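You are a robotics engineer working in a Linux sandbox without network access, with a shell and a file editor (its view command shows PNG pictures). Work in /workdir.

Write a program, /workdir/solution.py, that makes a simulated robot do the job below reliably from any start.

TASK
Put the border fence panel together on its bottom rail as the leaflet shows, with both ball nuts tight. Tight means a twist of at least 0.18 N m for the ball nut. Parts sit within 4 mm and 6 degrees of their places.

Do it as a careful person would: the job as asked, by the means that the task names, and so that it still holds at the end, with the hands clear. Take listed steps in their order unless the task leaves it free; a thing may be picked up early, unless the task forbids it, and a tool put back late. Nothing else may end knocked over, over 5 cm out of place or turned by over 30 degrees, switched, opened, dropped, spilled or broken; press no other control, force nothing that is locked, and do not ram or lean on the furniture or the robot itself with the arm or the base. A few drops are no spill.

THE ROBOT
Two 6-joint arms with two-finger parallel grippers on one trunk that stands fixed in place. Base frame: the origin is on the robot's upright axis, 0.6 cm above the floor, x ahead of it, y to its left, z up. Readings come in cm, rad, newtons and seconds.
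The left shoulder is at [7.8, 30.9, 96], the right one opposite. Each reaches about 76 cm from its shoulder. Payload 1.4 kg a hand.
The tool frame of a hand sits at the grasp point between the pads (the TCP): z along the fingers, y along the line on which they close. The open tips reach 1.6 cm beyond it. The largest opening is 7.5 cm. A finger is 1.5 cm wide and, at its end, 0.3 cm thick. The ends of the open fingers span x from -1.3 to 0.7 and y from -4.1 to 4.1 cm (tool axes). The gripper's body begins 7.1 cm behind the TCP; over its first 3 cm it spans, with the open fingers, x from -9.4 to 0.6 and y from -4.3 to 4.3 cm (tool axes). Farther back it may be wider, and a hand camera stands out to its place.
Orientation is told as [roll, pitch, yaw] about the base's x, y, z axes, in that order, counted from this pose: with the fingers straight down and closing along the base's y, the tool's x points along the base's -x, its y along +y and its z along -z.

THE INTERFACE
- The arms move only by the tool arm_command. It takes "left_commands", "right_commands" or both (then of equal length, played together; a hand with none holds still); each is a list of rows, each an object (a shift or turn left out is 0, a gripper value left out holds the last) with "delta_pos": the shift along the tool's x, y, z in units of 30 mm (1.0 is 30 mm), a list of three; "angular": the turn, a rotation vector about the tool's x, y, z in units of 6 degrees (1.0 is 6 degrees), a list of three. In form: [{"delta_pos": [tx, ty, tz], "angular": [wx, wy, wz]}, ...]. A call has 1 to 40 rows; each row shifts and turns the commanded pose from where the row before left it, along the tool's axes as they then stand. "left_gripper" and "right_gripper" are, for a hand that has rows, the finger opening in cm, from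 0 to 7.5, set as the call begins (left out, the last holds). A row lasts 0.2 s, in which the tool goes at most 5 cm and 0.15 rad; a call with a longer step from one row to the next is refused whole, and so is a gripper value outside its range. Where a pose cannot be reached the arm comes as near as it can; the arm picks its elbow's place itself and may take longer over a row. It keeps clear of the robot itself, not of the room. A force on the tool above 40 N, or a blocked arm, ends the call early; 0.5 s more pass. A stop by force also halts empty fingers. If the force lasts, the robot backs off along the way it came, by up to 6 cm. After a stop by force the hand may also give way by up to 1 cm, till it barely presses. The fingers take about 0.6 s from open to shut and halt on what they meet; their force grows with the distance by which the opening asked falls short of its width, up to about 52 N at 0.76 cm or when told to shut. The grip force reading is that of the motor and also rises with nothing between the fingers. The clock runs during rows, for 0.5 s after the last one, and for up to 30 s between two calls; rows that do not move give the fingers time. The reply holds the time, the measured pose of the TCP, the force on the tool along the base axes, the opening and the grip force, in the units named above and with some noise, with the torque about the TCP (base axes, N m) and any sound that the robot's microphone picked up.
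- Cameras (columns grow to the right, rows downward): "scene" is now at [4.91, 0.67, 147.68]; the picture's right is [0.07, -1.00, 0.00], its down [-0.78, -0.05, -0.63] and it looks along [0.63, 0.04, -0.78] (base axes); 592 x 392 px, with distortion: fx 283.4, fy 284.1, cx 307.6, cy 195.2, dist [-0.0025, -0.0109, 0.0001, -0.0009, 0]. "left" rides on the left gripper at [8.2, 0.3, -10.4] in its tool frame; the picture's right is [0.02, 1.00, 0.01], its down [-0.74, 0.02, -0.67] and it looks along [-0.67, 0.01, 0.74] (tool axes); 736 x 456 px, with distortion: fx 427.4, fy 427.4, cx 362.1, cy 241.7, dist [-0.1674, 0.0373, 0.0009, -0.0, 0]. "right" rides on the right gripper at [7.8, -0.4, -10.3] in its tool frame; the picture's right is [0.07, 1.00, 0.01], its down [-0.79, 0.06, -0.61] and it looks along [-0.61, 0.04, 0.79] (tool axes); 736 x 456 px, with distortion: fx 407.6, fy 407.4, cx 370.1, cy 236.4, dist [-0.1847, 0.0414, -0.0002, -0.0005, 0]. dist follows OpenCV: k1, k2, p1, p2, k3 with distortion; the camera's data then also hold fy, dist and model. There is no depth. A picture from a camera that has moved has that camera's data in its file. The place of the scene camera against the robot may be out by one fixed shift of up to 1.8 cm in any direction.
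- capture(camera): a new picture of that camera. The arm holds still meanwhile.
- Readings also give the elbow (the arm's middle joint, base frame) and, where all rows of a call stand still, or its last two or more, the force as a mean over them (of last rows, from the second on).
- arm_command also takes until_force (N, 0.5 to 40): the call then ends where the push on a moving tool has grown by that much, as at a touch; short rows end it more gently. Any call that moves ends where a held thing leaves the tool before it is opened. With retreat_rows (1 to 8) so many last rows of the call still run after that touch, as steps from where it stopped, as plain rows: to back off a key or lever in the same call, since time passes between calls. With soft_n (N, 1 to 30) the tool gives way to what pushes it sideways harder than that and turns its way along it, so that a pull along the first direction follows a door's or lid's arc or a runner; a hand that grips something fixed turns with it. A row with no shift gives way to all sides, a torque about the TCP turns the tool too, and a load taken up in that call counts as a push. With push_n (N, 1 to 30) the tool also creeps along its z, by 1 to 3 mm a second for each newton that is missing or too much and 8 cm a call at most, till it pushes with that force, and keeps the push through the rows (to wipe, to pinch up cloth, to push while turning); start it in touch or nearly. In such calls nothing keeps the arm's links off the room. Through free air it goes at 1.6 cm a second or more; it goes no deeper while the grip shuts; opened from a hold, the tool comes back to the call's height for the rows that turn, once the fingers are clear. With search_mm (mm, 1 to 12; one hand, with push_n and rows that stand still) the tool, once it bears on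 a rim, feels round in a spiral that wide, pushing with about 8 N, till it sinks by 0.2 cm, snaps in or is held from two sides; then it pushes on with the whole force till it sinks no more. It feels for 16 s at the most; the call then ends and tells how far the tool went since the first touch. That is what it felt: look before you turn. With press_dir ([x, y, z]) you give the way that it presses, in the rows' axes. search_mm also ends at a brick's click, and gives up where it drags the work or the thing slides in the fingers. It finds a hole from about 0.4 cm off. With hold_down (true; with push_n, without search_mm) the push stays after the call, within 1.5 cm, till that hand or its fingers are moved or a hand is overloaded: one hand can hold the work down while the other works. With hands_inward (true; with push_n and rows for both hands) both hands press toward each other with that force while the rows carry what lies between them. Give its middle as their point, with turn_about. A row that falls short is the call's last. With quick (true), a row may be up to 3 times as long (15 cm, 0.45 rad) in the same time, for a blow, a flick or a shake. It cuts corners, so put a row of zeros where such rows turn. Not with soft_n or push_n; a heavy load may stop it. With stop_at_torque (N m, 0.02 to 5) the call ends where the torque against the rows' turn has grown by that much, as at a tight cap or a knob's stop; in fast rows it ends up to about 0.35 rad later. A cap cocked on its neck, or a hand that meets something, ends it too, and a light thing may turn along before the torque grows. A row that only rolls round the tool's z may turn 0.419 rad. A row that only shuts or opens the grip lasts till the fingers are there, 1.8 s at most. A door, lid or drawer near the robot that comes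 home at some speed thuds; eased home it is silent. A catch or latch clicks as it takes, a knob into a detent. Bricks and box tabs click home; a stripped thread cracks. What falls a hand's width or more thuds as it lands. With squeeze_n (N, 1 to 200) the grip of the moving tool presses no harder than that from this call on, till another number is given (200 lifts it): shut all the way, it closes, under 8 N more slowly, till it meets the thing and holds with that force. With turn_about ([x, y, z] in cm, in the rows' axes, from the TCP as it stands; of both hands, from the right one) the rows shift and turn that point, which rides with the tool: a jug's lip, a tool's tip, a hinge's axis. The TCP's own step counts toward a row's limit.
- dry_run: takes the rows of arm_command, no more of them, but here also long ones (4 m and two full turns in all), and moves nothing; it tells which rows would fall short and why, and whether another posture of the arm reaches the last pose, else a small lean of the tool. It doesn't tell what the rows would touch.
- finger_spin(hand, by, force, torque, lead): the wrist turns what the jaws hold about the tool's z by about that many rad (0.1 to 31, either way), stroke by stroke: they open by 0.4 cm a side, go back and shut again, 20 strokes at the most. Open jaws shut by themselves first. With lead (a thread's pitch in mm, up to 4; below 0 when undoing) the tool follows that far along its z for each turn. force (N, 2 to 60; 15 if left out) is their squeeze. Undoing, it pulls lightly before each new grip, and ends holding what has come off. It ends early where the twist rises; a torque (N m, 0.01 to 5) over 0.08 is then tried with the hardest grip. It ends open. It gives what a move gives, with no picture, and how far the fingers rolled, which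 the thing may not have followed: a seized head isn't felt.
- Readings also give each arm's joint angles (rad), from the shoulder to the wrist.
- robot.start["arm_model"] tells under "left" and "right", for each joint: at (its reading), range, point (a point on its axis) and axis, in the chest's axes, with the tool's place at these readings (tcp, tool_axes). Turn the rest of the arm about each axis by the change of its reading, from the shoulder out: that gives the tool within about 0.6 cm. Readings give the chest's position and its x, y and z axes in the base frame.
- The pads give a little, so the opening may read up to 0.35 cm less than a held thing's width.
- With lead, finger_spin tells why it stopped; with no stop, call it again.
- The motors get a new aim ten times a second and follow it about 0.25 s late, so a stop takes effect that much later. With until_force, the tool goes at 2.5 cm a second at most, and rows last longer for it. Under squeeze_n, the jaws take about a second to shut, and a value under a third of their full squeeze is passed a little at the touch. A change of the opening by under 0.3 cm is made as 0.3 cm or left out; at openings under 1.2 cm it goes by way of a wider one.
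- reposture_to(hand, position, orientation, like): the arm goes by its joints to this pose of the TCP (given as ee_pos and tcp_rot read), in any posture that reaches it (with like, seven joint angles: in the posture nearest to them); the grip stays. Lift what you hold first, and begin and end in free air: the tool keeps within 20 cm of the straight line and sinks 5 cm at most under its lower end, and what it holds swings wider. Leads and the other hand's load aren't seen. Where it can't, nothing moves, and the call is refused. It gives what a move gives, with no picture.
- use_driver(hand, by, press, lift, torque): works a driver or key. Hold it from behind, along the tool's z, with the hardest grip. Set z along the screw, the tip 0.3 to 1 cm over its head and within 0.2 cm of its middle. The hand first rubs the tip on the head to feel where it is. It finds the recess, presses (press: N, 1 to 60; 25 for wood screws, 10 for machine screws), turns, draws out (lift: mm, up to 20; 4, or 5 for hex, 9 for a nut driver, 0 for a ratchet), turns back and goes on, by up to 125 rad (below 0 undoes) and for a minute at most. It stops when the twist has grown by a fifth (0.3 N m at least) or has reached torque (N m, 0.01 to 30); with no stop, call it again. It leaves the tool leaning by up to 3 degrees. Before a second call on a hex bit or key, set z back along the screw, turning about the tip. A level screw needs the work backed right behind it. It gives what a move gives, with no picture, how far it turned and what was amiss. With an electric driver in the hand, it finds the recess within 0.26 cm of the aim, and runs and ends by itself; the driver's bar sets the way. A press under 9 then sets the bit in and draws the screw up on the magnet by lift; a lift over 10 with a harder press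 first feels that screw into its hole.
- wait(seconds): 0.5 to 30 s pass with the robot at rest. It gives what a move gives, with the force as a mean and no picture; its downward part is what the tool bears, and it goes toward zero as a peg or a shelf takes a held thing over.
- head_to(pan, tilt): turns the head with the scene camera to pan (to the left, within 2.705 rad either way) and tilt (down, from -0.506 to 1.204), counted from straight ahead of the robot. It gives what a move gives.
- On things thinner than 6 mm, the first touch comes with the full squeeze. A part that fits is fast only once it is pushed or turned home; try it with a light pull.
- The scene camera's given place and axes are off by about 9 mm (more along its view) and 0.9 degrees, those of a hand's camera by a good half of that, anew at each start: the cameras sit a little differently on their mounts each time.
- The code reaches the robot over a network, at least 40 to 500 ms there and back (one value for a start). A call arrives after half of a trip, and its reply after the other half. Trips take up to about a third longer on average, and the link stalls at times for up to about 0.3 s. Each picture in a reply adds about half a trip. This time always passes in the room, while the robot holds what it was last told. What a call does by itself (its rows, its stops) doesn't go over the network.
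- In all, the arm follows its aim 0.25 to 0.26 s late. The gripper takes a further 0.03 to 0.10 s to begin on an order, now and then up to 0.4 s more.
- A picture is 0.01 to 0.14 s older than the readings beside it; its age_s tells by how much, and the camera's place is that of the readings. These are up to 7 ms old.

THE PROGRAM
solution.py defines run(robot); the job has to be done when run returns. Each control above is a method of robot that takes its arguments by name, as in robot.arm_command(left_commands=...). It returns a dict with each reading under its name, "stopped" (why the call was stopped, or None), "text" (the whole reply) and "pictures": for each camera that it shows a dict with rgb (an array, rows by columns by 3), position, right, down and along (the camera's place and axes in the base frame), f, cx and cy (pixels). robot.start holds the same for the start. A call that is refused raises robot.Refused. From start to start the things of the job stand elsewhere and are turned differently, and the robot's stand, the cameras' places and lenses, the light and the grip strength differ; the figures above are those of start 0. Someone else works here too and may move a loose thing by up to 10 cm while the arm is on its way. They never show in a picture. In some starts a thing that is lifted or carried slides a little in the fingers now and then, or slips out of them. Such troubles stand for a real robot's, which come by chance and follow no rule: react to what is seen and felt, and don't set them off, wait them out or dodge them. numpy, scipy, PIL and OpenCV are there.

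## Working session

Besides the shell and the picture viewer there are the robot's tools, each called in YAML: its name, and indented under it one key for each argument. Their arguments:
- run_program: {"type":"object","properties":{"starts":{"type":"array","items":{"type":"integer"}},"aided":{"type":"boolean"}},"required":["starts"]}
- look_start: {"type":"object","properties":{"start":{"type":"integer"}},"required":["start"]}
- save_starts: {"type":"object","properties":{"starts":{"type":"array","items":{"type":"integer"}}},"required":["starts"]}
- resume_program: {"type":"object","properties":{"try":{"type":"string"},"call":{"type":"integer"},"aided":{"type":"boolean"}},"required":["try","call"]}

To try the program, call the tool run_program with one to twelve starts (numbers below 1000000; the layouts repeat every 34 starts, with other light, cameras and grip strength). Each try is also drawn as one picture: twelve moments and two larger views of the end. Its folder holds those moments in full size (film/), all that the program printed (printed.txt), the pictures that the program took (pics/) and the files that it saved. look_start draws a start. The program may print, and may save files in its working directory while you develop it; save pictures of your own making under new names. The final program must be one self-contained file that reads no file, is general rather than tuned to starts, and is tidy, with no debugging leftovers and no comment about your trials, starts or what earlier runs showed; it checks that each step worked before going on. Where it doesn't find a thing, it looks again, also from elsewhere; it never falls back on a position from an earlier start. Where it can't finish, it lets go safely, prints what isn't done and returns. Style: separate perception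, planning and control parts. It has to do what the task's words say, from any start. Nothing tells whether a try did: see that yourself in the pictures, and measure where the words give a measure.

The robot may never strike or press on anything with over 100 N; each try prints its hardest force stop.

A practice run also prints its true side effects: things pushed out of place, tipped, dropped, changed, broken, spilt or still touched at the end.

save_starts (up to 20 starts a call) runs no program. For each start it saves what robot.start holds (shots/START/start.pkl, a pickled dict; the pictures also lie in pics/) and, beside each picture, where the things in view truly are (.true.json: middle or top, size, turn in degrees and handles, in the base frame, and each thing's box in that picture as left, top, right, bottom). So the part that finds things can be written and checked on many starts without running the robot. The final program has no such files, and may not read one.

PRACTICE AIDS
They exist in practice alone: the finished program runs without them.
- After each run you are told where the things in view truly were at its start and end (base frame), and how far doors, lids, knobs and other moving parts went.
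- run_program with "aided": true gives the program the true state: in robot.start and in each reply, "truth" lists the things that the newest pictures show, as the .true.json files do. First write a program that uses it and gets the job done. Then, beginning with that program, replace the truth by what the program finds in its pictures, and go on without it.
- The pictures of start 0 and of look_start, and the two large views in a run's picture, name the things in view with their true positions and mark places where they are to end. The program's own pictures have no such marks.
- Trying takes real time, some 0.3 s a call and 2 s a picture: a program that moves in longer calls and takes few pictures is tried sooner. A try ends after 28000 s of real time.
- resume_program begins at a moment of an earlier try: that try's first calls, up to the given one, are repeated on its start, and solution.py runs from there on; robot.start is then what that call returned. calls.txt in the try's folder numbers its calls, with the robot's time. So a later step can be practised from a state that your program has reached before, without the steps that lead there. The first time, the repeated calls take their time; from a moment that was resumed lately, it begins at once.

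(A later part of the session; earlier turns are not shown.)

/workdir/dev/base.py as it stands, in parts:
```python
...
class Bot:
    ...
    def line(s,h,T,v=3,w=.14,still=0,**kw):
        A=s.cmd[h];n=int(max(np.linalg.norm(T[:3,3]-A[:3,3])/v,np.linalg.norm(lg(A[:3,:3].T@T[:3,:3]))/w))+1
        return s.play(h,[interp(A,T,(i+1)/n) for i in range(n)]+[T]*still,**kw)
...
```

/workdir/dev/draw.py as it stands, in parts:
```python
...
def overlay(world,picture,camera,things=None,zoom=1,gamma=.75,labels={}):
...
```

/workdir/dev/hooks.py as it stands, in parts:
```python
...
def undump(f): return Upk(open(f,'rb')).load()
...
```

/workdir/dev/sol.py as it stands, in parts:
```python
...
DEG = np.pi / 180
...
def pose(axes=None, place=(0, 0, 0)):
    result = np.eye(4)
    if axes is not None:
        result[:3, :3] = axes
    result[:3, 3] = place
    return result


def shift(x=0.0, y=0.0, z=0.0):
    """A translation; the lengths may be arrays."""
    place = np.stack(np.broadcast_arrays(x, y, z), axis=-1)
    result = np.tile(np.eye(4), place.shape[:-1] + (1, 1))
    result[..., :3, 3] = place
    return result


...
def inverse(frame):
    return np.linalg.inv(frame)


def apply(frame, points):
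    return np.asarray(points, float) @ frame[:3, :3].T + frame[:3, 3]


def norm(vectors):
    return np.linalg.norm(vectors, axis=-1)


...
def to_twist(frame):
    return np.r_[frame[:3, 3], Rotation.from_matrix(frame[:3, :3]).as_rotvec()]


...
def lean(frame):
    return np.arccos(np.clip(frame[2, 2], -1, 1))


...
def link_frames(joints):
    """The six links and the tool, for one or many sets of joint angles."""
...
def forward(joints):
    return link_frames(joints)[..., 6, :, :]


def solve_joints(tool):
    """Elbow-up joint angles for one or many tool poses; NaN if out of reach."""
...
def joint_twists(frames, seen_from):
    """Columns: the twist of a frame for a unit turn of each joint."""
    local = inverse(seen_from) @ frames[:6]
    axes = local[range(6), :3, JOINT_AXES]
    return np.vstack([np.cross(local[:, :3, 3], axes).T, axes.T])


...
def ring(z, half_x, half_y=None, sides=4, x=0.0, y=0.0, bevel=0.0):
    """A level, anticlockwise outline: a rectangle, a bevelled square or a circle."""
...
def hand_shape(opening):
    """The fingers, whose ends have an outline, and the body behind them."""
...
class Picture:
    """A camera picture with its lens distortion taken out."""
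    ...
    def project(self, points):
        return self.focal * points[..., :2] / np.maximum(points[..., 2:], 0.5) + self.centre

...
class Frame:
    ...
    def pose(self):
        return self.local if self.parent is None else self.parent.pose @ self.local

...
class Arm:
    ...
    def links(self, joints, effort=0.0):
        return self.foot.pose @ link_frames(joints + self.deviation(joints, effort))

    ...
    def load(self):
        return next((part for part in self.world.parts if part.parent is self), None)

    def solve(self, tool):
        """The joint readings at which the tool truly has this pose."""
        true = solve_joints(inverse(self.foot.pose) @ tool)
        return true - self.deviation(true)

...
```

View /workdir/tmp/a.png

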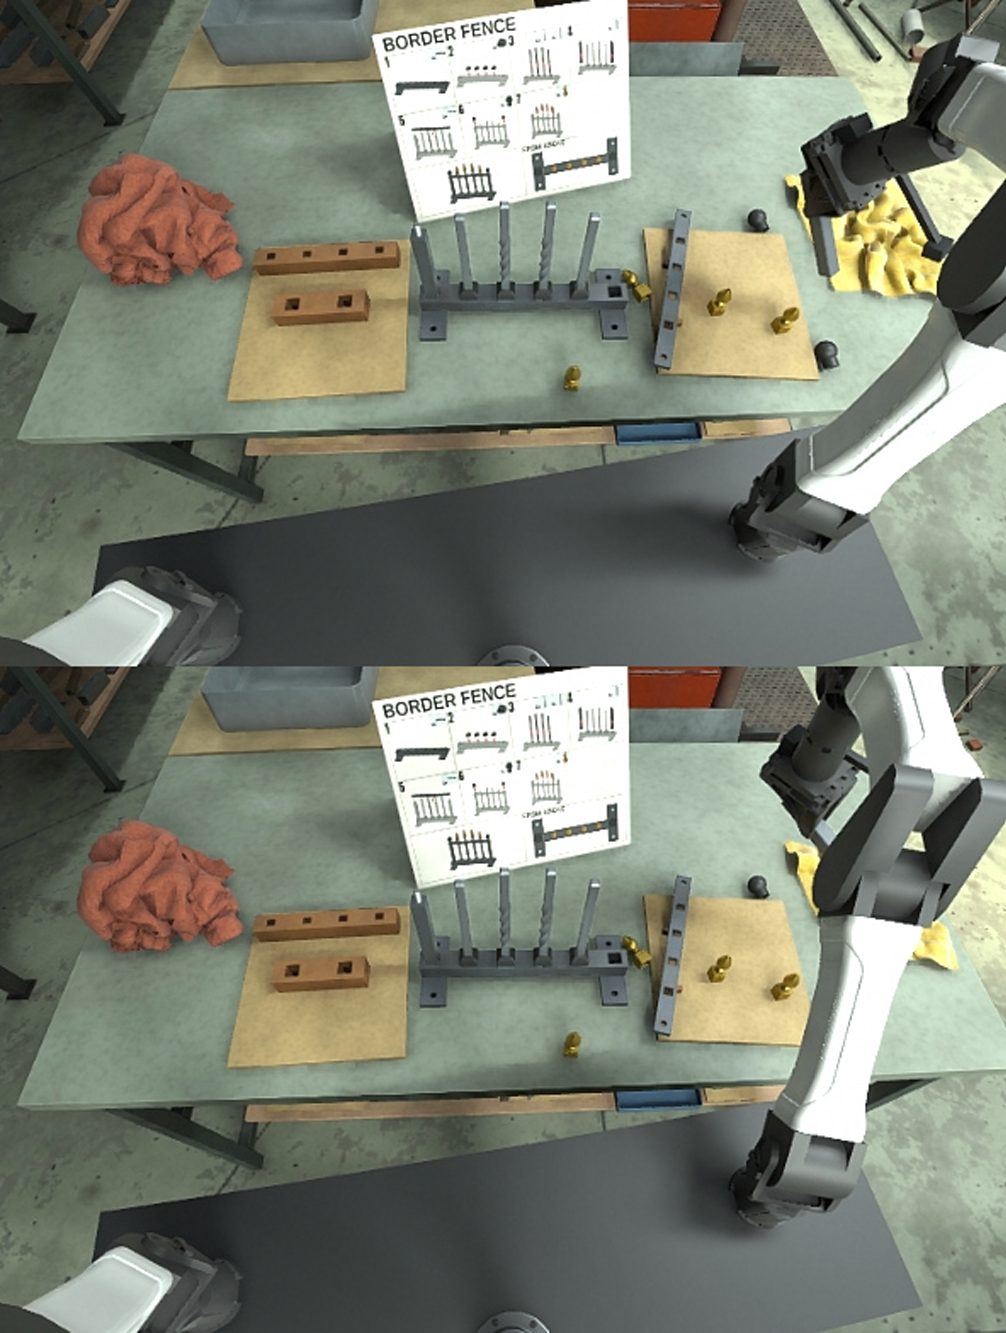

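```bash
cd /workdir/dev; cat > t1.py <<'E'
from sol import *
o=undump('../runs/030_start12/out.pkl')
w=undump('../runs/030_start12/raw/084.pkl')['world'];arm=w.arms['right']
for d in o:
    r=d['r'];L=arm.nominal_foot@link_frames(d['q'])
    print(d['q'],np.round(d['e']*1e3),np.array(d['t']['centre'])-d['b'] if d['t'] else None,'tcp',r['right_ee_pos'],'elb',np.array(r['right_elbow'])-L[2,:3,3],'F',r['right_ft_force'])
print(o[8]['r']['text'][:1500])
E
OMP_NUM_THREADS=1 python3 t1.py
```

```text
[-0.61  0.2   0.2   0.61  0.39 -1.  ] [ -9. -24.   3. -20.  12.  -5.] [1.2  0.79 0.13] tcp [42.91, -52.06, 95.88] elb [ 0.06 -0.02 -0.05] F [4.0, -2.3, -0.6]
[-0.58  0.29  0.06  0.67  0.32 -0.98] [  3.  -0. -13.  -7.  -3.   1.] [1.24 0.88 0.11] tcp [44.94, -53.15, 96.79] elb [-0.    0.02 -0.03] F [-3.7, 2.0, -2.9]
[-0.54  0.36 -0.07  0.75  0.25 -0.97] [  0.   0. -10.  -7.  -1.   2.] [1.09 0.88 0.09] tcp [46.49, -53.5, 97.08] elb [0.01 0.05 0.05] F [-4.0, 2.0, -4.2]
[-0.51  0.44 -0.2   0.82  0.19 -0.96] [  3.   2. -14.  -0.  -8.   4.] [1.13 0.86 0.07] tcp [47.91, -53.79, 97.17] elb [-0.04 -0.03 -0.06] F [-4.4, 3.4, -4.0]
[-0.48  0.52 -0.33  0.89  0.13 -0.95] [  5.   6. -17.   2. -11.   4.] [0.73 0.9  0.05] tcp [49.15, -53.95, 97.24] elb [0.04 0.04 0.02] F [-6.4, 2.1, -4.2]
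[-0.44  0.61 -0.46  0.97  0.06 -0.94] [  5.   3. -13.   4. -10.   5.] [ 0.18  0.7  -0.01] tcp [50.49, -53.98, 97.16] elb [-0.02  0.02  0.03] F [-5.4, 1.9, -4.5]
[-0.41  0.69 -0.59  1.04 -0.01 -0.93] [  6.   0. -12.   7. -14.   5.] [-0.25  0.58  0.04] tcp [51.69, -53.79, 96.97] elb [ 0.02 -0.03 -0.04] F [-6.7, 2.1, -3.9]
[-0.37  0.78 -0.74  1.13 -0.07 -0.91] [  5.  -9.   3.  -5. -15.   6.] [-0.74  0.44  0.02] tcp [52.66, -53.41, 96.73] elb [-0.05  0.03  0.05] F [-6.1, 1.3, -3.9]
[-0.34  0.84 -0.84  1.19 -0.14 -0.9 ] [  5.   7. -25.  16. -19.   2.] [-1.15  0.29 -0.07] tcp [53.46, -52.9, 96.64] elb [ 0.   -0.03 -0.01] F [-8.8, 1.8, -5.0]
[-0.54  0.81 -0.43  0.21 -0.66 -0.29] [ -7. -37.  16. -31. -19.   5.] [-0.16  0.55  0.04] tcp [52.14, -70.38, 96.21] elb [-0.03  0.03  0.05] F [5.6, -3.8, -0.4]
[-0.68  0.07  0.43 -0.18 -0.02  1.44] [ -5. -28.   1. -42.   9.  20.] [1.22 0.72 0.23] tcp [48.17, -58.84, 107.62] elb [-0.    0.02 -0.02] F [3.6, -2.2, -0.4]
[-0.24  0.05  0.6   0.32  0.02  0.76] [ 0. -4.  6. -6. 19. -2.] [1.14 0.8  0.08] tcp [43.13, -35.86, 90.91] elb [ 0.06 -0.02  0.02] F [0.4, -1.5, -0.7]
[-0.78  0.58 -0.27  0.79  0.28 -0.2 ] [ -4.  11. -21.   4.  14.  -7.] [ 1.13  0.92 -0.03] tcp [42.91, -61.62, 93.43] elb [-0.01  0.01 -0.02] F [-2.8, 4.6, -2.8]
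[-0.87 -0.04  0.28  0.46 -0.61  1.35] [ -2. -23.   9. -36. -19.  20.] [1.15 0.8  0.18] tcp [29.7, -67.07, 106.45] elb [ 0.04 -0.05  0.02] F [2.8, -2.4, 1.1]
[-0.58 -0.17  0.41  0.64  0.19 -1.4 ] [  1. -15.   2. -17.   9. -15.] [1.18 0.77 0.18] tcp [37.0, -51.72, 102.45] elb [ 0.   -0.04 -0.02] F [1.4, -0.9, -1.0]
[-0.66  0.29 -0.13  1.15 -0.33 -1.44] [ -3.  -3.  -3.  -0. -28.  -5.] [1.15 0.92 0.05] tcp [31.5, -62.03, 102.38] elb [ 0.04  0.03 -0.01] F [-3.5, 2.9, -4.1]
[-0.59  0.47  0.05  0.31 -0.13  0.23] [  3.  -1.  16. -38.   5.   9.] [1.21 0.85 0.08] tcp [47.73, -59.72, 91.8] elb [-0.03 -0.06 -0.  ] F [-1.0, 0.2, -1.1]
[-0.66  0.79 -0.48  1.21  0.03 -0.59] [-7.  2. -7. 13.  4. -9.] [0.11 0.74 0.03] tcp [38.97, -58.32, 88.45] elb [0.04 0.01 0.04] F [-5.1, 4.1, -3.1]
[ 0.02 -0.23  0.57  0.99  0.76  0.5 ] [ -1. -15.   9.   0.  40.  12.] [1.15 0.77 0.2 ] tcp [27.4, -16.58, 100.63] elb [-0.02 -0.03 -0.04] F [3.1, -1.9, -0.7]
[-0.72  0.32 -0.16  0.58 -0.21  0.53] [ -5.   2. -20. -25.  -9.   8.] [1.22 0.75 0.07] tcp [43.06, -64.5, 104.19] elb [-0.06 -0.03  0.03] F [-4.2, 3.5, -4.1]
[-0.37  0.6  -0.27  1.37 -0.17 -0.6 ] [  2.   4. -11.  27.  -2. -10.] [0.53 0.75 0.07] tcp [37.13, -47.91, 92.94] elb [-0.05 -0.06  0.03] F [-4.5, 1.3, -2.6]
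[-0.15  0.32 -0.2   0.75 -0.35  0.04] [  1. -24.  -4. -11. -13.   7.] [1.13 0.88 0.09] tcp [51.51, -42.41, 103.67] elb [ 0.01  0.02 -0.  ] F [5.1, -0.6, 0.3]
[-0.11  0.48 -0.19  1.22  0.64 -0.83] [-0.  0. -2. 14. 27. -5.] [0.88 0.78 0.16] tcp [44.36, -26.91, 95.18] elb [ 0.05 -0.04  0.01] F [-3.1, 0.5, -2.7]
[-0.49  0.16  0.36 -0.09  0.35  0.11] [ -4. -25.   3. -37.  -3.  14.] [1.26 0.85 0.17] tcp [52.4, -47.98, 101.6] elb [-0.05  0.02  0.03] F [3.8, -1.1, -0.5]
[-0.75  0.29  0.01  0.16  0.18 -0.01] [ -3.  -1. -15. -20.  -5.  -0.] [1.25 0.76 0.1 ] tcp [47.49, -64.68, 104.85] elb [ 0.06 -0.02  0.05] F [-3.1, 3.4, -3.2]
[-0.45  0.66 -0.38  0.53  0.42 -1.11] [  4.  -2. -11. -12.   7.  -5.] [0.32 0.66 0.07] tcp [60.2, -52.48, 96.7] elb [ 0.05 -0.01 -0.  ] F [-5.1, 2.3, -2.8]
[ 0.    0.17  0.3  -0.31 -0.26 -0.35] [  5. -25.  10. -57. -15.   6.] [1.28 1.03 0.24] tcp [59.1, -35.67, 108.21] elb [ 0.01  0.   -0.01] F [5.0, -0.7, -0.2]
[-0.64 -0.25  0.47  1.28 -0.5  -1.02] [ -4. -12.   4.  23. -29.  -2.] [1.11 0.85 0.16] tcp [15.24, -50.88, 101.89] elb [-0.03 -0.03  0.04] F [3.1, -1.6, -0.5]
[-0.66  0.53  0.01  0.18  0.15  0.94] [ -5.   8. -22. -29.  14.  15.] [1.18 0.78 0.1 ] tcp [53.36, -59.07, 93.86] elb [ 0.03 -0.    0.03] F [-4.3, 4.4, -2.2]
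[-0.43  0.09  0.24  1.28  0.55 -0.64] [  4. -16.   2.  20.  22.  -0.] [1.23 0.88 0.09] tcp [31.35, -34.54, 97.16] elb [0.02 0.   0.01] F [1.7, -1.6, -1.2]
[-0.53  0.15  0.51 -0.1   0.43 -0.39] [ -6.  -0.   4. -36.   2.   6.] [1.28 0.83 0.2 ] tcp [48.84, -49.0, 96.26] elb [ 0.04 -0.01 -0.03] F [0.6, -0.2, 0.8]
time: 733.9
left_ee_pos: [22.3, 50.2, 112.38]
left_tcp_rot: [0.01, -0.77, 0.895]
left_ft_force: [1.5, -0.2, 1.7]
left_mean force: [1.9, 0.12, 1.43]
left_moment: [0.08, -0.07, 0.05]
left_finger_gap: 3.2
left_grasp_force: 0.0
left_joint angles: [-0.88, -0.443, 0.0, 1.719, 1.096, 1.592, 0.01]
left_elbow: [0.09, 22.82, 119.79]
right_ee_pos: [53.46, -52.9, 96.64]
right_tcp_rot: [-0.383, -0.129, 0.557]
right_ft_force: [-8.8, 1.8, -5.0]
right_mean force: [-7.75, 2.3, -4.39]
right_moment: [-0.01, -0.14, 0.04]
right_finger_gap: 2.0
right_grasp_force: 59.7
right_joint angles: [-0.34, 0.845, 0.0, 0.733, 1.185, 1.71, -0.899]
right_elbow: [26.49, -37.29, 113.52]
right joints allow a turn about the tool's z of: [0.524, -1.047]
chest position: [-0.0, 0.01, 96.01]
chest axes: [[1.0, 0.0, 0.0], [0.0, 1.0, 0.0], [0.0, 0.0, 1.0]]
head pan, tilt: [-0.159, 1.112]
```

```bash
cd /workdir/dev; cat draw.py; cat > t1.py <<'E'
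from sol import *
ims=[]
for n in (86,90,92,93,101,109):
    r=undump('../runs/030_start12/raw/%03d.pkl'%n);w=r['world'];p=Picture(dict(r['meta'],rgb=cv2.imdecode(r['png'],1)))
    im=overlay(w,p,w.head,labels={},zoom=4);arm=w.arms['right']
    L=arm.links(arm.joints,arm.effort);px=(p.project(apply(inverse(w.head.pose),L[:,:3,3]))*4+1.5).astype(int)
    for a,b in zip(px,px[1:]): cv2.line(im,tuple(a),tuple(b),(0,0,255),1);cv2.circle(im,tuple(a),4,(0,0,255))
    c=px[6];x0=min(c[0]-200,im.shape[1]-500);y0=max(c[1]-300,0);ims.append(im[y0:y0+560,x0:x0+500])
cv2.imwrite('/workdir/tmp/a.png',np.vstack([np.hstack(ims[:3]),np.hstack(ims[3:])]))
E
OMP_NUM_THREADS=1 python3 t1.py
```

```text
# dev drawing helpers (exec'd or imported with the solution's names)
def overlay(world,picture,camera,things=None,zoom=1,gamma=.75,labels={}):
    im=(255*(picture.rgb[:,:,::-1]/255)**gamma).astype(np.uint8)
    im=cv2.resize(im,None,fx=zoom,fy=zoom,interpolation=cv2.INTER_CUBIC)
    eye=camera.pose
    if things is None: things=world.parts+list(world.arms.values())
    for th in things:
        if isinstance(th,Arm): shape,size=hand_shape(th.opening),1
        elif hasattr(th,'kind'): shape,size=th.shape,th.size
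        else: shape,size=th.shape,1
        f=OutlineFitter(picture,shape,inverse(eye)@th.pose,size,np.eye(7),world.screen(eye,camera.parent,[th]))
        pts,_=f.outline(np.zeros(7))
        px=(picture.project(apply(f.frame,pts*size))+.5)*zoom-.5
        lab=labels.get(th)
        col=(255,255,0) if lab is None else ((0,255,0) if lab[0] else (0,0,255))
        for u,v in px: im[int(round(v)),int(round(u))]=col
        if lab and len(px): cv2.putText(im,lab[1],(int(px[:,0].max())+3,int(px[:,1].mean())),0,.35,col,1)
    return im
```

View /workdir/tmp/a.png

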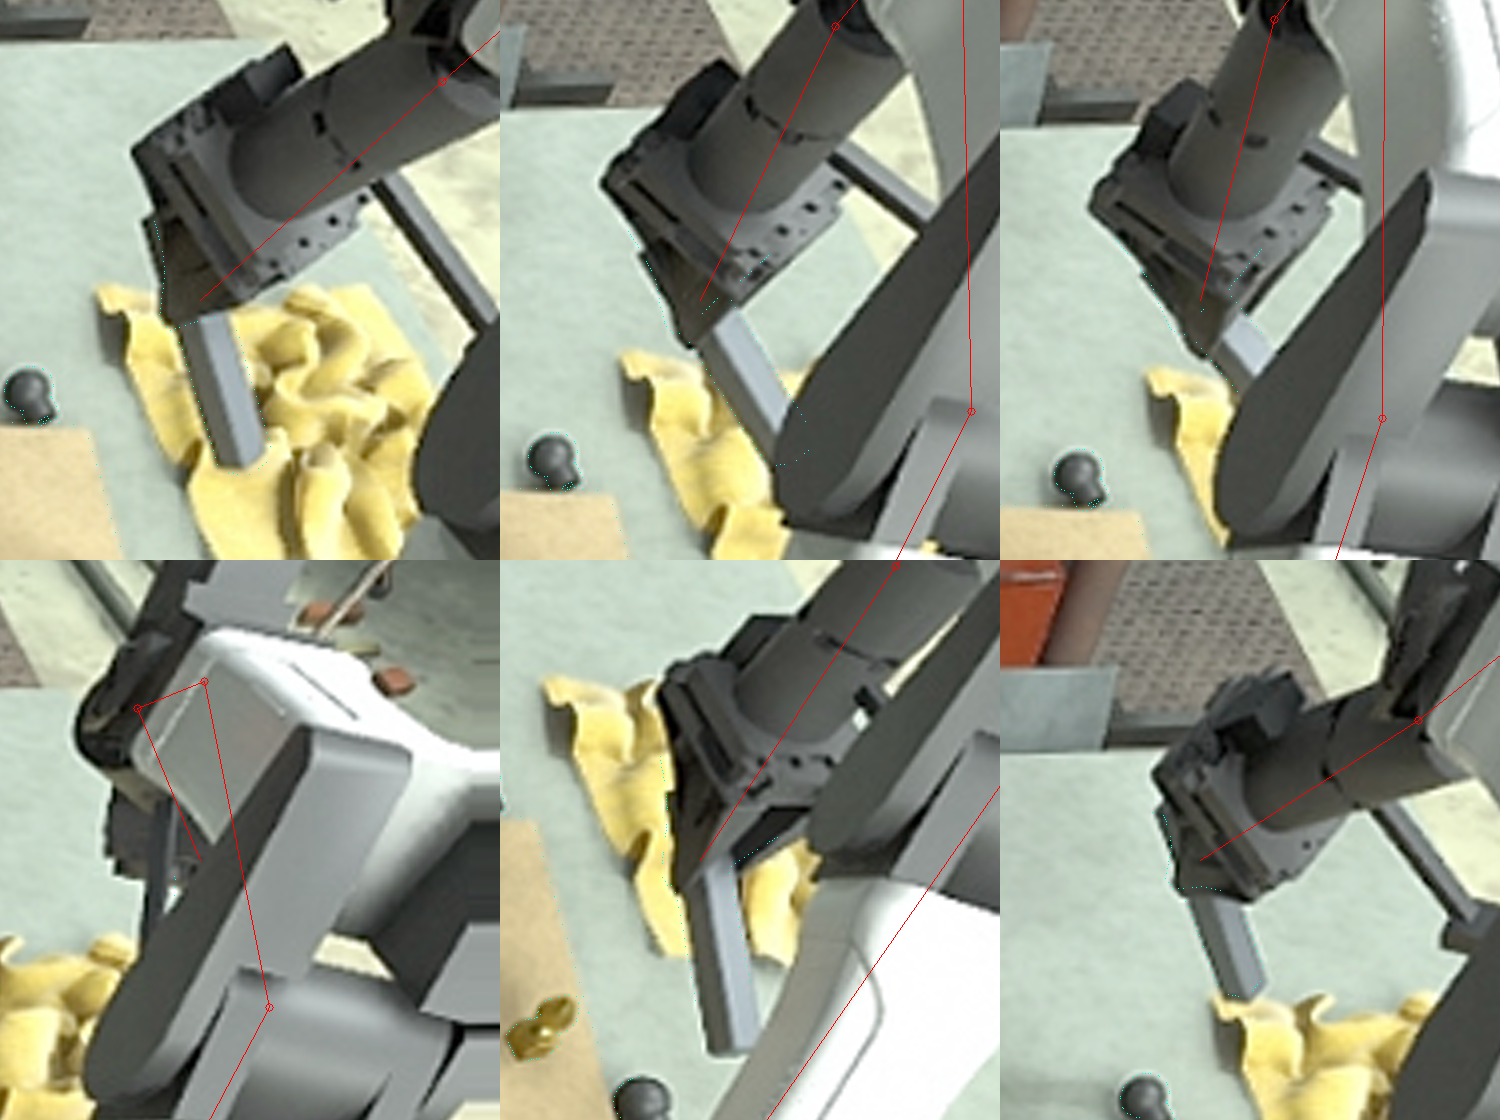

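```bash
cd /workdir/dev; cat > t1.py <<'E'
from sol import *
ims=[]
for n in (86,90,92):
    r=undump('../runs/030_start12/raw/%03d.pkl'%n);w=r['world'];p=Picture(dict(r['meta'],rgb=cv2.imdecode(r['png'],1)))
    arm=w.arms['right'];Zm=8
    im=cv2.resize((255*(p.rgb[:,:,::-1]/255)**.6).astype(np.uint8),None,fx=Zm,fy=Zm,interpolation=cv2.INTER_CUBIC)
    def P(x): return ((p.project(apply(inverse(w.head.pose),x))+.5)*Zm).astype(np.int32)
    for s in hand_shape(arm.opening).solids: cv2.polylines(im,[cv2.convexHull(P(apply(arm.pose,s)))],True,(255,255,0),1)
    for s in arm.load.shape.solids: cv2.polylines(im,[cv2.convexHull(P(apply(arm.load.pose,s*w.size)))],True,(0,0,255),1)
    c=P(arm.pose[:3,3]);x0=min(c[0]-250,im.shape[1]-500);y0=max(c[1]-300,0);ims.append(im[y0:y0+600,x0:x0+500])
    print([ (t['name'],t['centre'],t['tilt'],t['size']) for t in r['truth'] if 'post' in t['name']],arm.load.centre,arm.joints)
cv2.imwrite('/workdir/tmp/a.png',np.hstack(ims[:3]))
E
OMP_NUM_THREADS=1 python3 t1.py
```

```text
[('end post', [49.1, 3.7, 84.8], 0, [2.1, 2.1, 18.5]), ('end post', [45.9, -52.9, 94.0], 46, [2.1, 2.1, 18.5])] [ 44.81 -53.78  93.91] [-0.54  0.36 -0.07  0.75  0.25 -0.97]
[('end post', [49.1, 3.7, 84.8], 0, [2.1, 2.1, 18.5]), ('end post', [49.3, -54.2, 94.4], 60, [2.1, 2.1, 18.5])] [ 49.55 -54.78  94.36] [-0.41  0.69 -0.59  1.04 -0.01 -0.93]
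[('end post', [49.1, 3.7, 84.8], 0, [2.1, 2.1, 18.5]), ('end post', [50.1, -53.9, 94.3], 68, [2.1, 2.1, 18.5])] [ 51.25 -54.19  94.37] [-0.34  0.84 -0.84  1.19 -0.14 -0.9 ]
```

View /workdir/tmp/a.png

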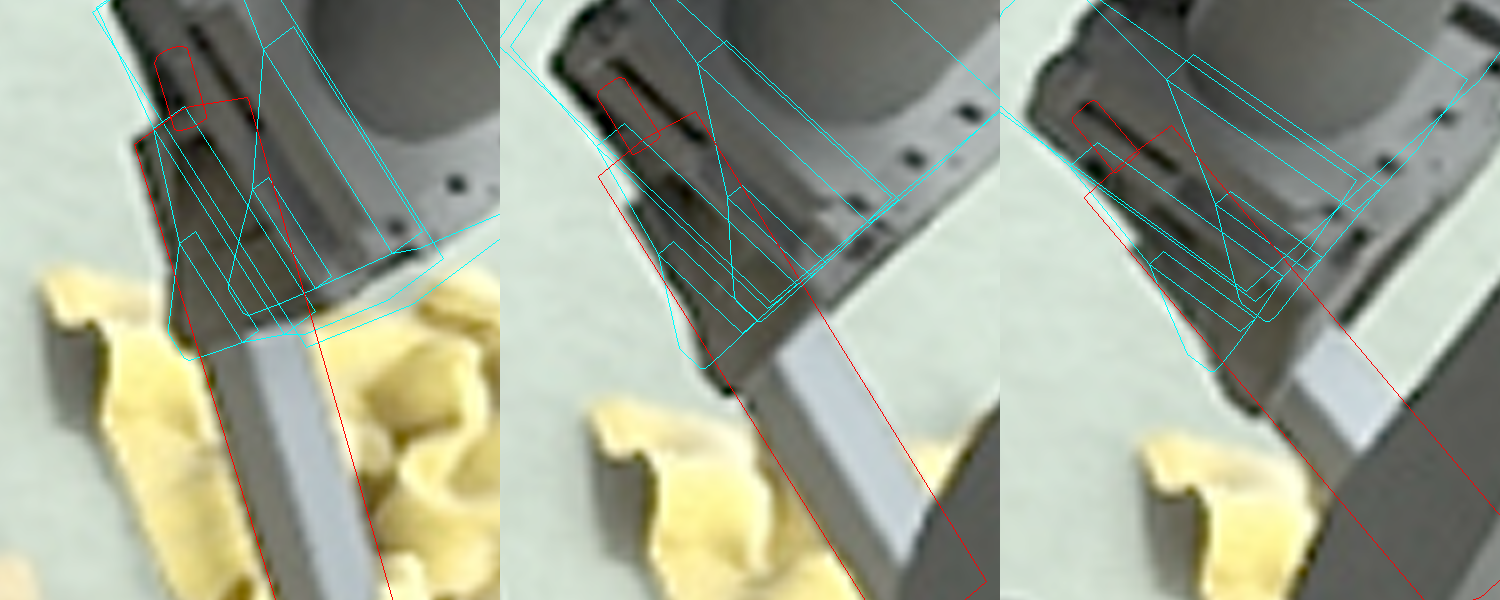

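```bash
cd /workdir/dev; cat > t1.py <<'E'
from sol import *
ims=[]
for n in (86,90,92,93,101,105):
    r=undump('../runs/030_start12/raw/%03d.pkl'%n);w=r['world'];p=Picture(dict(r['meta'],rgb=cv2.imdecode(r['png'],1)))
    arm=w.arms['right'];Zm=5
    im=cv2.resize((255*(p.rgb[:,:,::-1]/255)**.5).astype(np.uint8),None,fx=Zm,fy=Zm,interpolation=cv2.INTER_CUBIC)
    def P(x): return ((p.project(apply(inverse(w.head.pose),x))+.5)*Zm).astype(np.int32)
    cv2.polylines(im,[P(apply(arm.foot.pose,ring(-6,3.6,sides=24)))],True,(255,255,0),1)
    cv2.polylines(im,[P(arm.links(arm.joints)[:,:3,3])],False,(0,0,255),1)
    c=P(arm.foot.pose[:3,3]);x0=c[0]-200;y0=c[1]-150;ims.append(im[y0:y0+350,x0:x0+400])
cv2.imwrite('/workdir/tmp/a.png',np.vstack([np.hstack(ims[:3]),np.hstack(ims[3:])]))
E
OMP_NUM_THREADS=1 python3 t1.py
```

```text
(no output)
```

View /workdir/tmp/a.png

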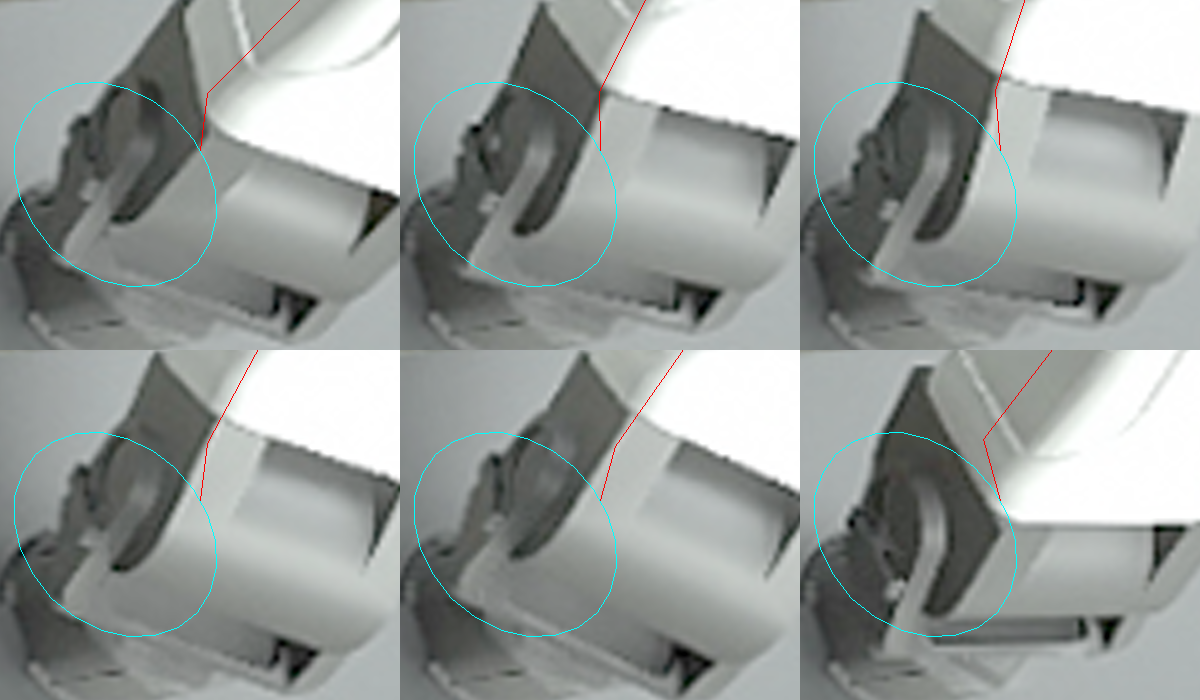

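```bash
cd /workdir/dev; cat > t1.py <<'E'
from sol import *
o=undump('../runs/030_start12/out.pkl')
for i,d in enumerate(o):
    w=undump('../runs/030_start12/raw/%03d.pkl'%(84+i))['world'];arm=w.arms['right']
    r=d['r'];err=np.array(d['t']['centre'])-d['b']
    T=shift(*err)@arm.pose;told=arm.nominal_foot@forward(d['q'])
    qt=solve_joints(inverse(arm.nominal_foot)@T)
    print(d['q'],'true-told',T[:3,3]-told[:3,3],'|%.2f|'%norm(T[:3,3]-told[:3,3]),'model-told',arm.pose[:3,3]+(1.2,.83,.12)-told[:3,3],'dq',np.round((qt-d['q'])*1e3), d['t']['tilt'],'%.0f'%(lean(arm.load.pose)/DEG))
E
OMP_NUM_THREADS=1 python3 t1.py
```

```text
[-0.61  0.2   0.2   0.61  0.39 -1.  ] true-told [ 0.63  1.57 -1.83] |2.49| model-told [ 0.63  1.61 -1.84] dq [ 35.  95. -89. 106.   4.  38.] 40 40
[-0.58  0.29  0.06  0.67  0.32 -0.98] true-told [ 0.46  1.31 -1.79] |2.26| model-told [ 0.42  1.26 -1.78] dq [  26.   95. -100.  117.    5.   35.] 42 43
[-0.54  0.36 -0.07  0.75  0.25 -0.97] true-told [ 0.29  1.31 -1.75] |2.20| model-told [ 0.4   1.26 -1.72] dq [  23.   97. -110.  129.    9.   29.] 46 47
[-0.51  0.44 -0.2   0.82  0.19 -0.96] true-told [ 0.23  1.13 -1.71] |2.06| model-told [ 0.3   1.1  -1.66] dq [  17.  106. -131.  143.   12.   25.] 49 50
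[-0.48  0.52 -0.33  0.89  0.13 -0.95] true-told [-0.24  1.03 -1.65] |1.96| model-told [ 0.23  0.96 -1.58] dq [  10.   99. -127.  148.   15.   20.] 53 54
[-0.44  0.61 -0.46  0.97  0.06 -0.94] true-told [-0.82  0.72 -1.66] |1.99| model-told [ 0.2   0.85 -1.53] dq [  -1.   90. -117.  149.   19.    9.] 57 57
[-0.41  0.69 -0.59  1.04 -0.01 -0.93] true-told [-1.27  0.47 -1.56] |2.07| model-told [ 0.17  0.73 -1.48] dq [  -9.   84. -114.  153.   22.    1.] 60 61
[-0.37  0.78 -0.74  1.13 -0.07 -0.91] true-told [-1.79  0.24 -1.53] |2.36| model-told [ 0.15  0.63 -1.43] dq [-16.  72. -96. 148.  24.  -6.] 64 65
[-0.34  0.84 -0.84  1.19 -0.14 -0.9 ] true-told [-2.17 -0.03 -1.51] |2.65| model-told [ 0.18  0.51 -1.32] dq [-23.  50. -57. 128.  26. -12.] 68 68
[-0.54  0.81 -0.43  0.21 -0.66 -0.29] true-told [ 0.02  0.51 -2.87] |2.91| model-told [ 1.38  0.79 -2.79] dq [   3.   91. -127.  174.   20.    4.] 42 42
[-0.68  0.07  0.43 -0.18 -0.02  1.44] true-told [ 1.9   0.69 -3.59] |4.12| model-told [ 1.89  0.8  -3.7 ] dq [ 38.  97. -82. 120. -16.  16.] 75 75
[-0.24  0.05  0.6   0.32  0.02  0.76] true-told [ 0.07  0.42 -1.85] |1.90| model-told [ 0.14  0.45 -1.81] dq [  5. 109. -91. 103.  12.  10.] 54 54
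[-0.78  0.58 -0.27  0.79  0.28 -0.2 ] true-told [ 0.88  2.05 -1.34] |2.61| model-told [ 0.95  1.96 -1.19] dq [  37.   91. -116.  135.    7.   42.] 49 49
[-0.87 -0.04  0.28  0.46 -0.61  1.35] true-told [ 1.56  1.57 -2.93] |3.67| model-told [ 1.61  1.6  -2.99] dq [ 55.  82. -61. 140. -14.  54.] 44 44
[-0.58 -0.17  0.41  0.64  0.19 -1.4 ] true-told [ 0.68  1.23 -2.42] |2.80| model-told [ 0.7   1.29 -2.48] dq [ 38.  92. -52.  76.  -4.  41.] 59 59
[-0.66  0.29 -0.13  1.15 -0.33 -1.44] true-told [ 0.89  1.67 -1.42] |2.36| model-told [ 0.93  1.58 -1.35] dq [  39.   95. -100.  138.   20.   46.] 87 88
[-0.59  0.47  0.05  0.31 -0.13  0.23] true-told [ 0.5   1.25 -2.18] |2.56| model-told [ 0.49  1.22 -2.15] dq [  22.  101. -129.  159.    4.   26.] 36 36
[-0.66  0.79 -0.48  1.21  0.03 -0.59] true-told [-0.28  1.63 -0.27] |1.68| model-told [ 0.81  1.72 -0.17] dq [  15.   89. -130.  159.   24.   19.] 73 73
[ 0.02 -0.23  0.57  0.99  0.76  0.5 ] true-told [ 0.6  -0.35 -0.44] |0.82| model-told [ 0.65 -0.29 -0.52] dq [-21. 114. -67.  85.  15. -22.] 89 89
[-0.72  0.32 -0.16  0.58 -0.21  0.53] true-told [ 1.08  1.61 -2.53] |3.19| model-told [ 1.06  1.69 -2.48] dq [  36.   97. -105.  143.   -1.   30.] 33 33
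[-0.37  0.6  -0.27  1.37 -0.17 -0.6 ] true-told [-0.25  0.7   0.14] |0.76| model-told [0.42 0.78 0.18] dq [   3.   99. -136.  153.   26.   14.] 87 87
[-0.15  0.32 -0.2   0.75 -0.35  0.04] true-told [ 0.14  0.15 -2.21] |2.22| model-told [ 0.21  0.1  -2.18] dq [  -3.  117. -130.  143.   19.    2.] 38 39
[-0.11  0.48 -0.19  1.22  0.64 -0.83] true-told [-0.08 -0.04 -0.14] |0.16| model-told [ 0.24  0.   -0.17] dq [  -8.  110. -145.  152.   15.    1.] 50 50
[-0.49  0.16  0.36 -0.09  0.35  0.11] true-told [ 1.16  0.87 -3.03] |3.36| model-told [ 1.1   0.85 -3.08] dq [ 27. 104. -96. 119.  -6.  15.] 20 20
[-0.75  0.29  0.01  0.16  0.18 -0.01] true-told [ 1.43  1.3  -3.04] |3.60| model-told [ 1.38  1.37 -3.01] dq [ 37.  92. -94. 128. -11.  24.] 16 16
[-0.45  0.66 -0.38  0.53  0.42 -1.11] true-told [-0.43  0.43 -2.46] |2.54| model-told [ 0.45  0.6  -2.41] dq [  -1.   97. -134.  162.   14.    9.] 39 40
[ 0.    0.17  0.3  -0.31 -0.26 -0.35] true-told [ 1.69 -0.32 -3.63] |4.01| model-told [ 1.61 -0.51 -3.74] dq [ -12.  113. -113.  135.   23.   -6.] 23 24
[-0.64 -0.25  0.47  1.28 -0.5  -1.02] true-told [ 0.95  1.52 -0.76] |1.95| model-told [ 1.04  1.5  -0.8 ] dq [ 63.  96. -49.  99.  31.  76.] 95 96
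[-0.66  0.53  0.01  0.18  0.15  0.94] true-told [ 0.98  1.36 -2.45] |2.97| model-told [ 1.    1.41 -2.43] dq [  30.   97. -128.  156.   -1.   23.] 59 59
[-0.43  0.09  0.24  1.28  0.55 -0.64] true-told [0.59 0.92 0.08] |1.09| model-told [0.56 0.86 0.11] dq [ 24.  96. -83.  79.  23.  40.] 63 63
[-0.53  0.15  0.51 -0.1   0.43 -0.39] true-told [ 1.04  1.1  -2.64] |3.04| model-told [ 0.96  1.09 -2.72] dq [ 32. 100. -95. 113.  -7.  23.] 16 16
```

```bash
cd /workdir/dev; cat > t1.py <<'E'
from sol import *
o=undump('../runs/030_start12/out.pkl')
for i,d in enumerate(o):
    w=undump('../runs/030_start12/raw/%03d.pkl'%(84+i))['world'];arm=w.arms['right']
    if not i:
        for a in w.arms.values(): print(to_twist(inverse(a.nominal_foot)@a.foot.pose)*(1,1,1,1e3,1e3,1e3));print(a.errors*1e3)
    s=arm.foot.pose[:3,3]-arm.nominal_foot[:3,3]+(1.2,.83,.12)
    err=np.array(d['t']['centre'])-d['b']-(1.2,.83,.12)
    L=link_frames(d['q']);J=joint_twists(L,shift(*L[6,:3,3]));dq=np.linalg.solve(J,np.r_[s,0,0,0]);sc=1+err@s/(s@s)
    dq2=solve_joints(shift(*s)@L[6])-d['q']
    print(d['q'],err,'scale %.2f'%sc,np.round(dq*1e3),'max %.0f l2 %.0f | scaled max %.0f l2 %.0f'%tuple(1e3*np.r_[abs(dq).max(),norm(dq),sc*abs(dq).max(),sc*norm(dq)]),np.round(dq2*1e3)[1:4])
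print(s)
E
OMP_NUM_THREADS=1 python3 t1.py
```

```text
[ -0.38  -0.5   -0.38   2.24 -35.58   0.71]
[[  1.2    7.94  15.32   3.02 -28.93  -2.74]
 [  0.     1.17  -0.06   3.34   2.17   0.67]
 [-53.39 -51.85 -49.78 -29.07 -62.57 -30.62]
 [ -2.9   -2.32  -2.43  -0.23  -1.39  -1.08]
 [ -0.    -0.     0.1    0.    -0.01   0.  ]]
[ 1.84 -1.15 -0.86 -4.47 -6.08  0.2 ]
[[  -8.14  -10.96    1.96  116.68   22.79   -0.56]
 [   0.      0.77    1.08    7.07    6.79    4.45]
 [ -63.66 -110.74  -30.26  -89.98  -30.53  -62.9 ]
 [  -4.22   -1.56   -2.05    0.63   -0.72   -0.58]
 [   0.     -0.     -0.     -0.01    0.     -0.  ]]
[-0.61  0.2   0.2   0.61  0.39 -1.  ] [ 0.   -0.04  0.01] scale 1.00 [ 41. 102. -92. -24. -21.  37.] max 102 l2 151 | scaled max 102 l2 151 [ 103. -100.  -17.]
[-0.58  0.29  0.06  0.67  0.32 -0.98] [ 0.04  0.05 -0.01] scale 1.01 [  36.  105. -105.  -10.  -19.   32.] max 105 l2 157 | scaled max 106 l2 159 [ 107. -114.   -3.]
[-0.54  0.36 -0.07  0.75  0.25 -0.97] [-0.11  0.05 -0.03] scale 0.97 [  32.  110. -121.    4.  -16.   28.] max 121 l2 169 | scaled max 116 l2 164 [ 113. -132.   12.]
[-0.51  0.44 -0.2   0.82  0.19 -0.96] [-0.07  0.03 -0.05] scale 0.98 [  28.  116. -139.   17.  -14.   25.] max 139 l2 186 | scaled max 136 l2 183 [ 121. -153.   27.]
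[-0.48  0.52 -0.33  0.89  0.13 -0.95] [-0.47  0.07 -0.07] scale 0.86 [  25.  125. -161.   33.  -12.   23.] max 161 l2 209 | scaled max 138 l2 180 [ 133. -181.   45.]
[-0.44  0.61 -0.46  0.97  0.06 -0.94] [-1.02 -0.13 -0.13] scale 0.70 [  22.  138. -192.   52.  -10.   20.] max 192 l2 244 | scaled max 134 l2 171 [ 152. -224.   71.]
[-0.41  0.69 -0.59  1.04 -0.01 -0.93] [-1.45 -0.25 -0.08] scale 0.57 [  20.  156. -232.   76.   -8.   18.] max 232 l2 291 | scaled max 132 l2 166 [ 185. -295.  110.]
[-0.37  0.78 -0.74  1.13 -0.07 -0.91] [-1.94 -0.39 -0.1 ] scale 0.42 [  17.  186. -296.  111.   -7.   16.] max 296 l2 368 | scaled max 125 l2 155 [nan nan nan]
[-0.34  0.84 -0.84  1.19 -0.14 -0.9 ] [-2.35 -0.54 -0.19] scale 0.31 [  15.  219. -365.  148.   -5.   14.] max 365 l2 451 | scaled max 112 l2 139 [nan nan nan]
[-0.54  0.81 -0.43  0.21 -0.66 -0.29] [-1.36 -0.28 -0.08] scale 0.60 [  24.  140. -220.   91.  -20.   17.] max 220 l2 278 | scaled max 131 l2 166 [ 157. -259.  112.]
[-0.68  0.07  0.43 -0.18 -0.02  1.44] [ 0.02 -0.11  0.11] scale 1.00 [ 47. 103. -81. -22. -45.  15.] max 103 l2 148 | scaled max 103 l2 148 [104. -87. -16.]
[-0.24  0.05  0.6   0.32  0.02  0.76] [-0.06 -0.03 -0.04] scale 0.98 [ 14. 124. -99. -25.  -8.  11.] max 124 l2 162 | scaled max 122 l2 159 [ 122. -105.  -17.]
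[-0.78  0.58 -0.27  0.79  0.28 -0.2 ] [-0.07  0.09 -0.15] scale 0.99 [  43.  102. -130.   17.  -19.   40.] max 130 l2 177 | scaled max 128 l2 174 [ 108. -144.   26.]
[-0.87 -0.04  0.28  0.46 -0.61  1.35] [-0.05 -0.03  0.06] scale 0.98 [ 66.  89. -63.   3. -50.  52.] max 89 l2 147 | scaled max 87 l2 144 [ 92. -70.   8.]
[-0.58 -0.17  0.41  0.64  0.19 -1.4 ] [-0.02 -0.06  0.06] scale 0.99 [ 51. 103. -54. -56. -32.  40.] max 103 l2 148 | scaled max 102 l2 146 [105. -62. -49.]
[-0.66  0.29 -0.13  1.15 -0.33 -1.44] [-0.05  0.09 -0.07] scale 0.99 [  44.  107. -110.   18.  -12.   45.] max 110 l2 167 | scaled max 109 l2 165 [ 110. -121.   25.]
[-0.59  0.47  0.05  0.31 -0.13  0.23] [ 0.01  0.02 -0.04] scale 1.01 [  33.  108. -132.   27.  -22.   25.] max 132 l2 179 | scaled max 133 l2 180 [ 111. -142.   34.]
[-0.66  0.79 -0.48  1.21  0.03 -0.59] [-1.09 -0.09 -0.09] scale 0.68 [  35.  132. -202.   68.   -2.   35.] max 202 l2 255 | scaled max 136 l2 172 [ 149. -238.   89.]
[ 0.02 -0.23  0.57  0.99  0.76  0.5 ] [-0.05 -0.06  0.08] scale 0.98 [-17. 128. -70. -43.   4. -22.] max 128 l2 155 | scaled max 125 l2 151 [127. -76. -36.]
[-0.72  0.32 -0.16  0.58 -0.21  0.53] [ 0.02 -0.08 -0.05] scale 1.01 [  43.  101. -106.   11.  -32.   30.] max 106 l2 159 | scaled max 107 l2 161 [ 105. -116.   18.]
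[-0.37  0.6  -0.27  1.37 -0.17 -0.6 ] [-0.67 -0.08 -0.05] scale 0.80 [  20.  131. -179.   51.    2.   20.] max 179 l2 229 | scaled max 143 l2 183 [ 139. -200.   64.]
[-0.15  0.32 -0.2   0.75 -0.35  0.04] [-0.07  0.05 -0.03] scale 0.98 [   3.  123. -134.   12.   -2.    3.] max 134 l2 182 | scaled max 131 l2 178 [ 127. -148.   21.]
[-0.11  0.48 -0.19  1.22  0.64 -0.83] [-0.32 -0.05  0.04] scale 0.90 [   0.  128. -161.   33.   -0.    0.] max 161 l2 209 | scaled max 145 l2 188 [ 134. -178.   44.]
[-0.49  0.16  0.36 -0.09  0.35  0.11] [0.06 0.02 0.05] scale 1.01 [ 31. 111. -99. -17. -28.  14.] max 111 l2 156 | scaled max 113 l2 158 [ 111. -105.  -10.]
[-0.75  0.29  0.01  0.16  0.18 -0.01] [ 0.05 -0.07 -0.02] scale 1.02 [ 44.  96. -95.  -5. -40.  20.] max 96 l2 149 | scaled max 98 l2 152 [  99. -104.    2.]
[-0.45  0.66 -0.38  0.53  0.42 -1.11] [-0.88 -0.17 -0.05] scale 0.74 [  21.  133. -189.   49.  -14.   17.] max 189 l2 238 | scaled max 140 l2 176 [ 145. -216.   65.]
[ 0.    0.17  0.3  -0.31 -0.26 -0.35] [0.08 0.2  0.12] scale 1.01 [  -8.  119. -110.   -9.    8.   -1.] max 119 l2 162 | scaled max 120 l2 164 [ 118. -117.   -1.]
[-0.64 -0.25  0.47  1.28 -0.5  -1.02] [-0.09  0.02  0.04] scale 0.97 [ 73. 113. -55. -18.  -6.  83.] max 113 l2 169 | scaled max 109 l2 163 [113. -62. -16.]
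[-0.66  0.53  0.01  0.18  0.15  0.94] [-0.02 -0.05 -0.02] scale 1.00 [  36.  104. -131.   23.  -27.   24.] max 131 l2 176 | scaled max 130 l2 176 [ 108. -141.   31.]
[-0.43  0.09  0.24  1.28  0.55 -0.64] [ 0.03  0.05 -0.03] scale 1.01 [ 33. 106. -87. -39.   1.  39.] max 106 l2 152 | scaled max 107 l2 153 [107. -94. -31.]
[-0.53  0.15  0.51 -0.1   0.43 -0.39] [0.08 0.   0.08] scale 1.02 [ 36. 111. -96. -24. -30.  21.] max 111 l2 157 | scaled max 113 l2 160 [ 111. -102.  -16.]
[ 3.04 -0.32 -0.74]
```

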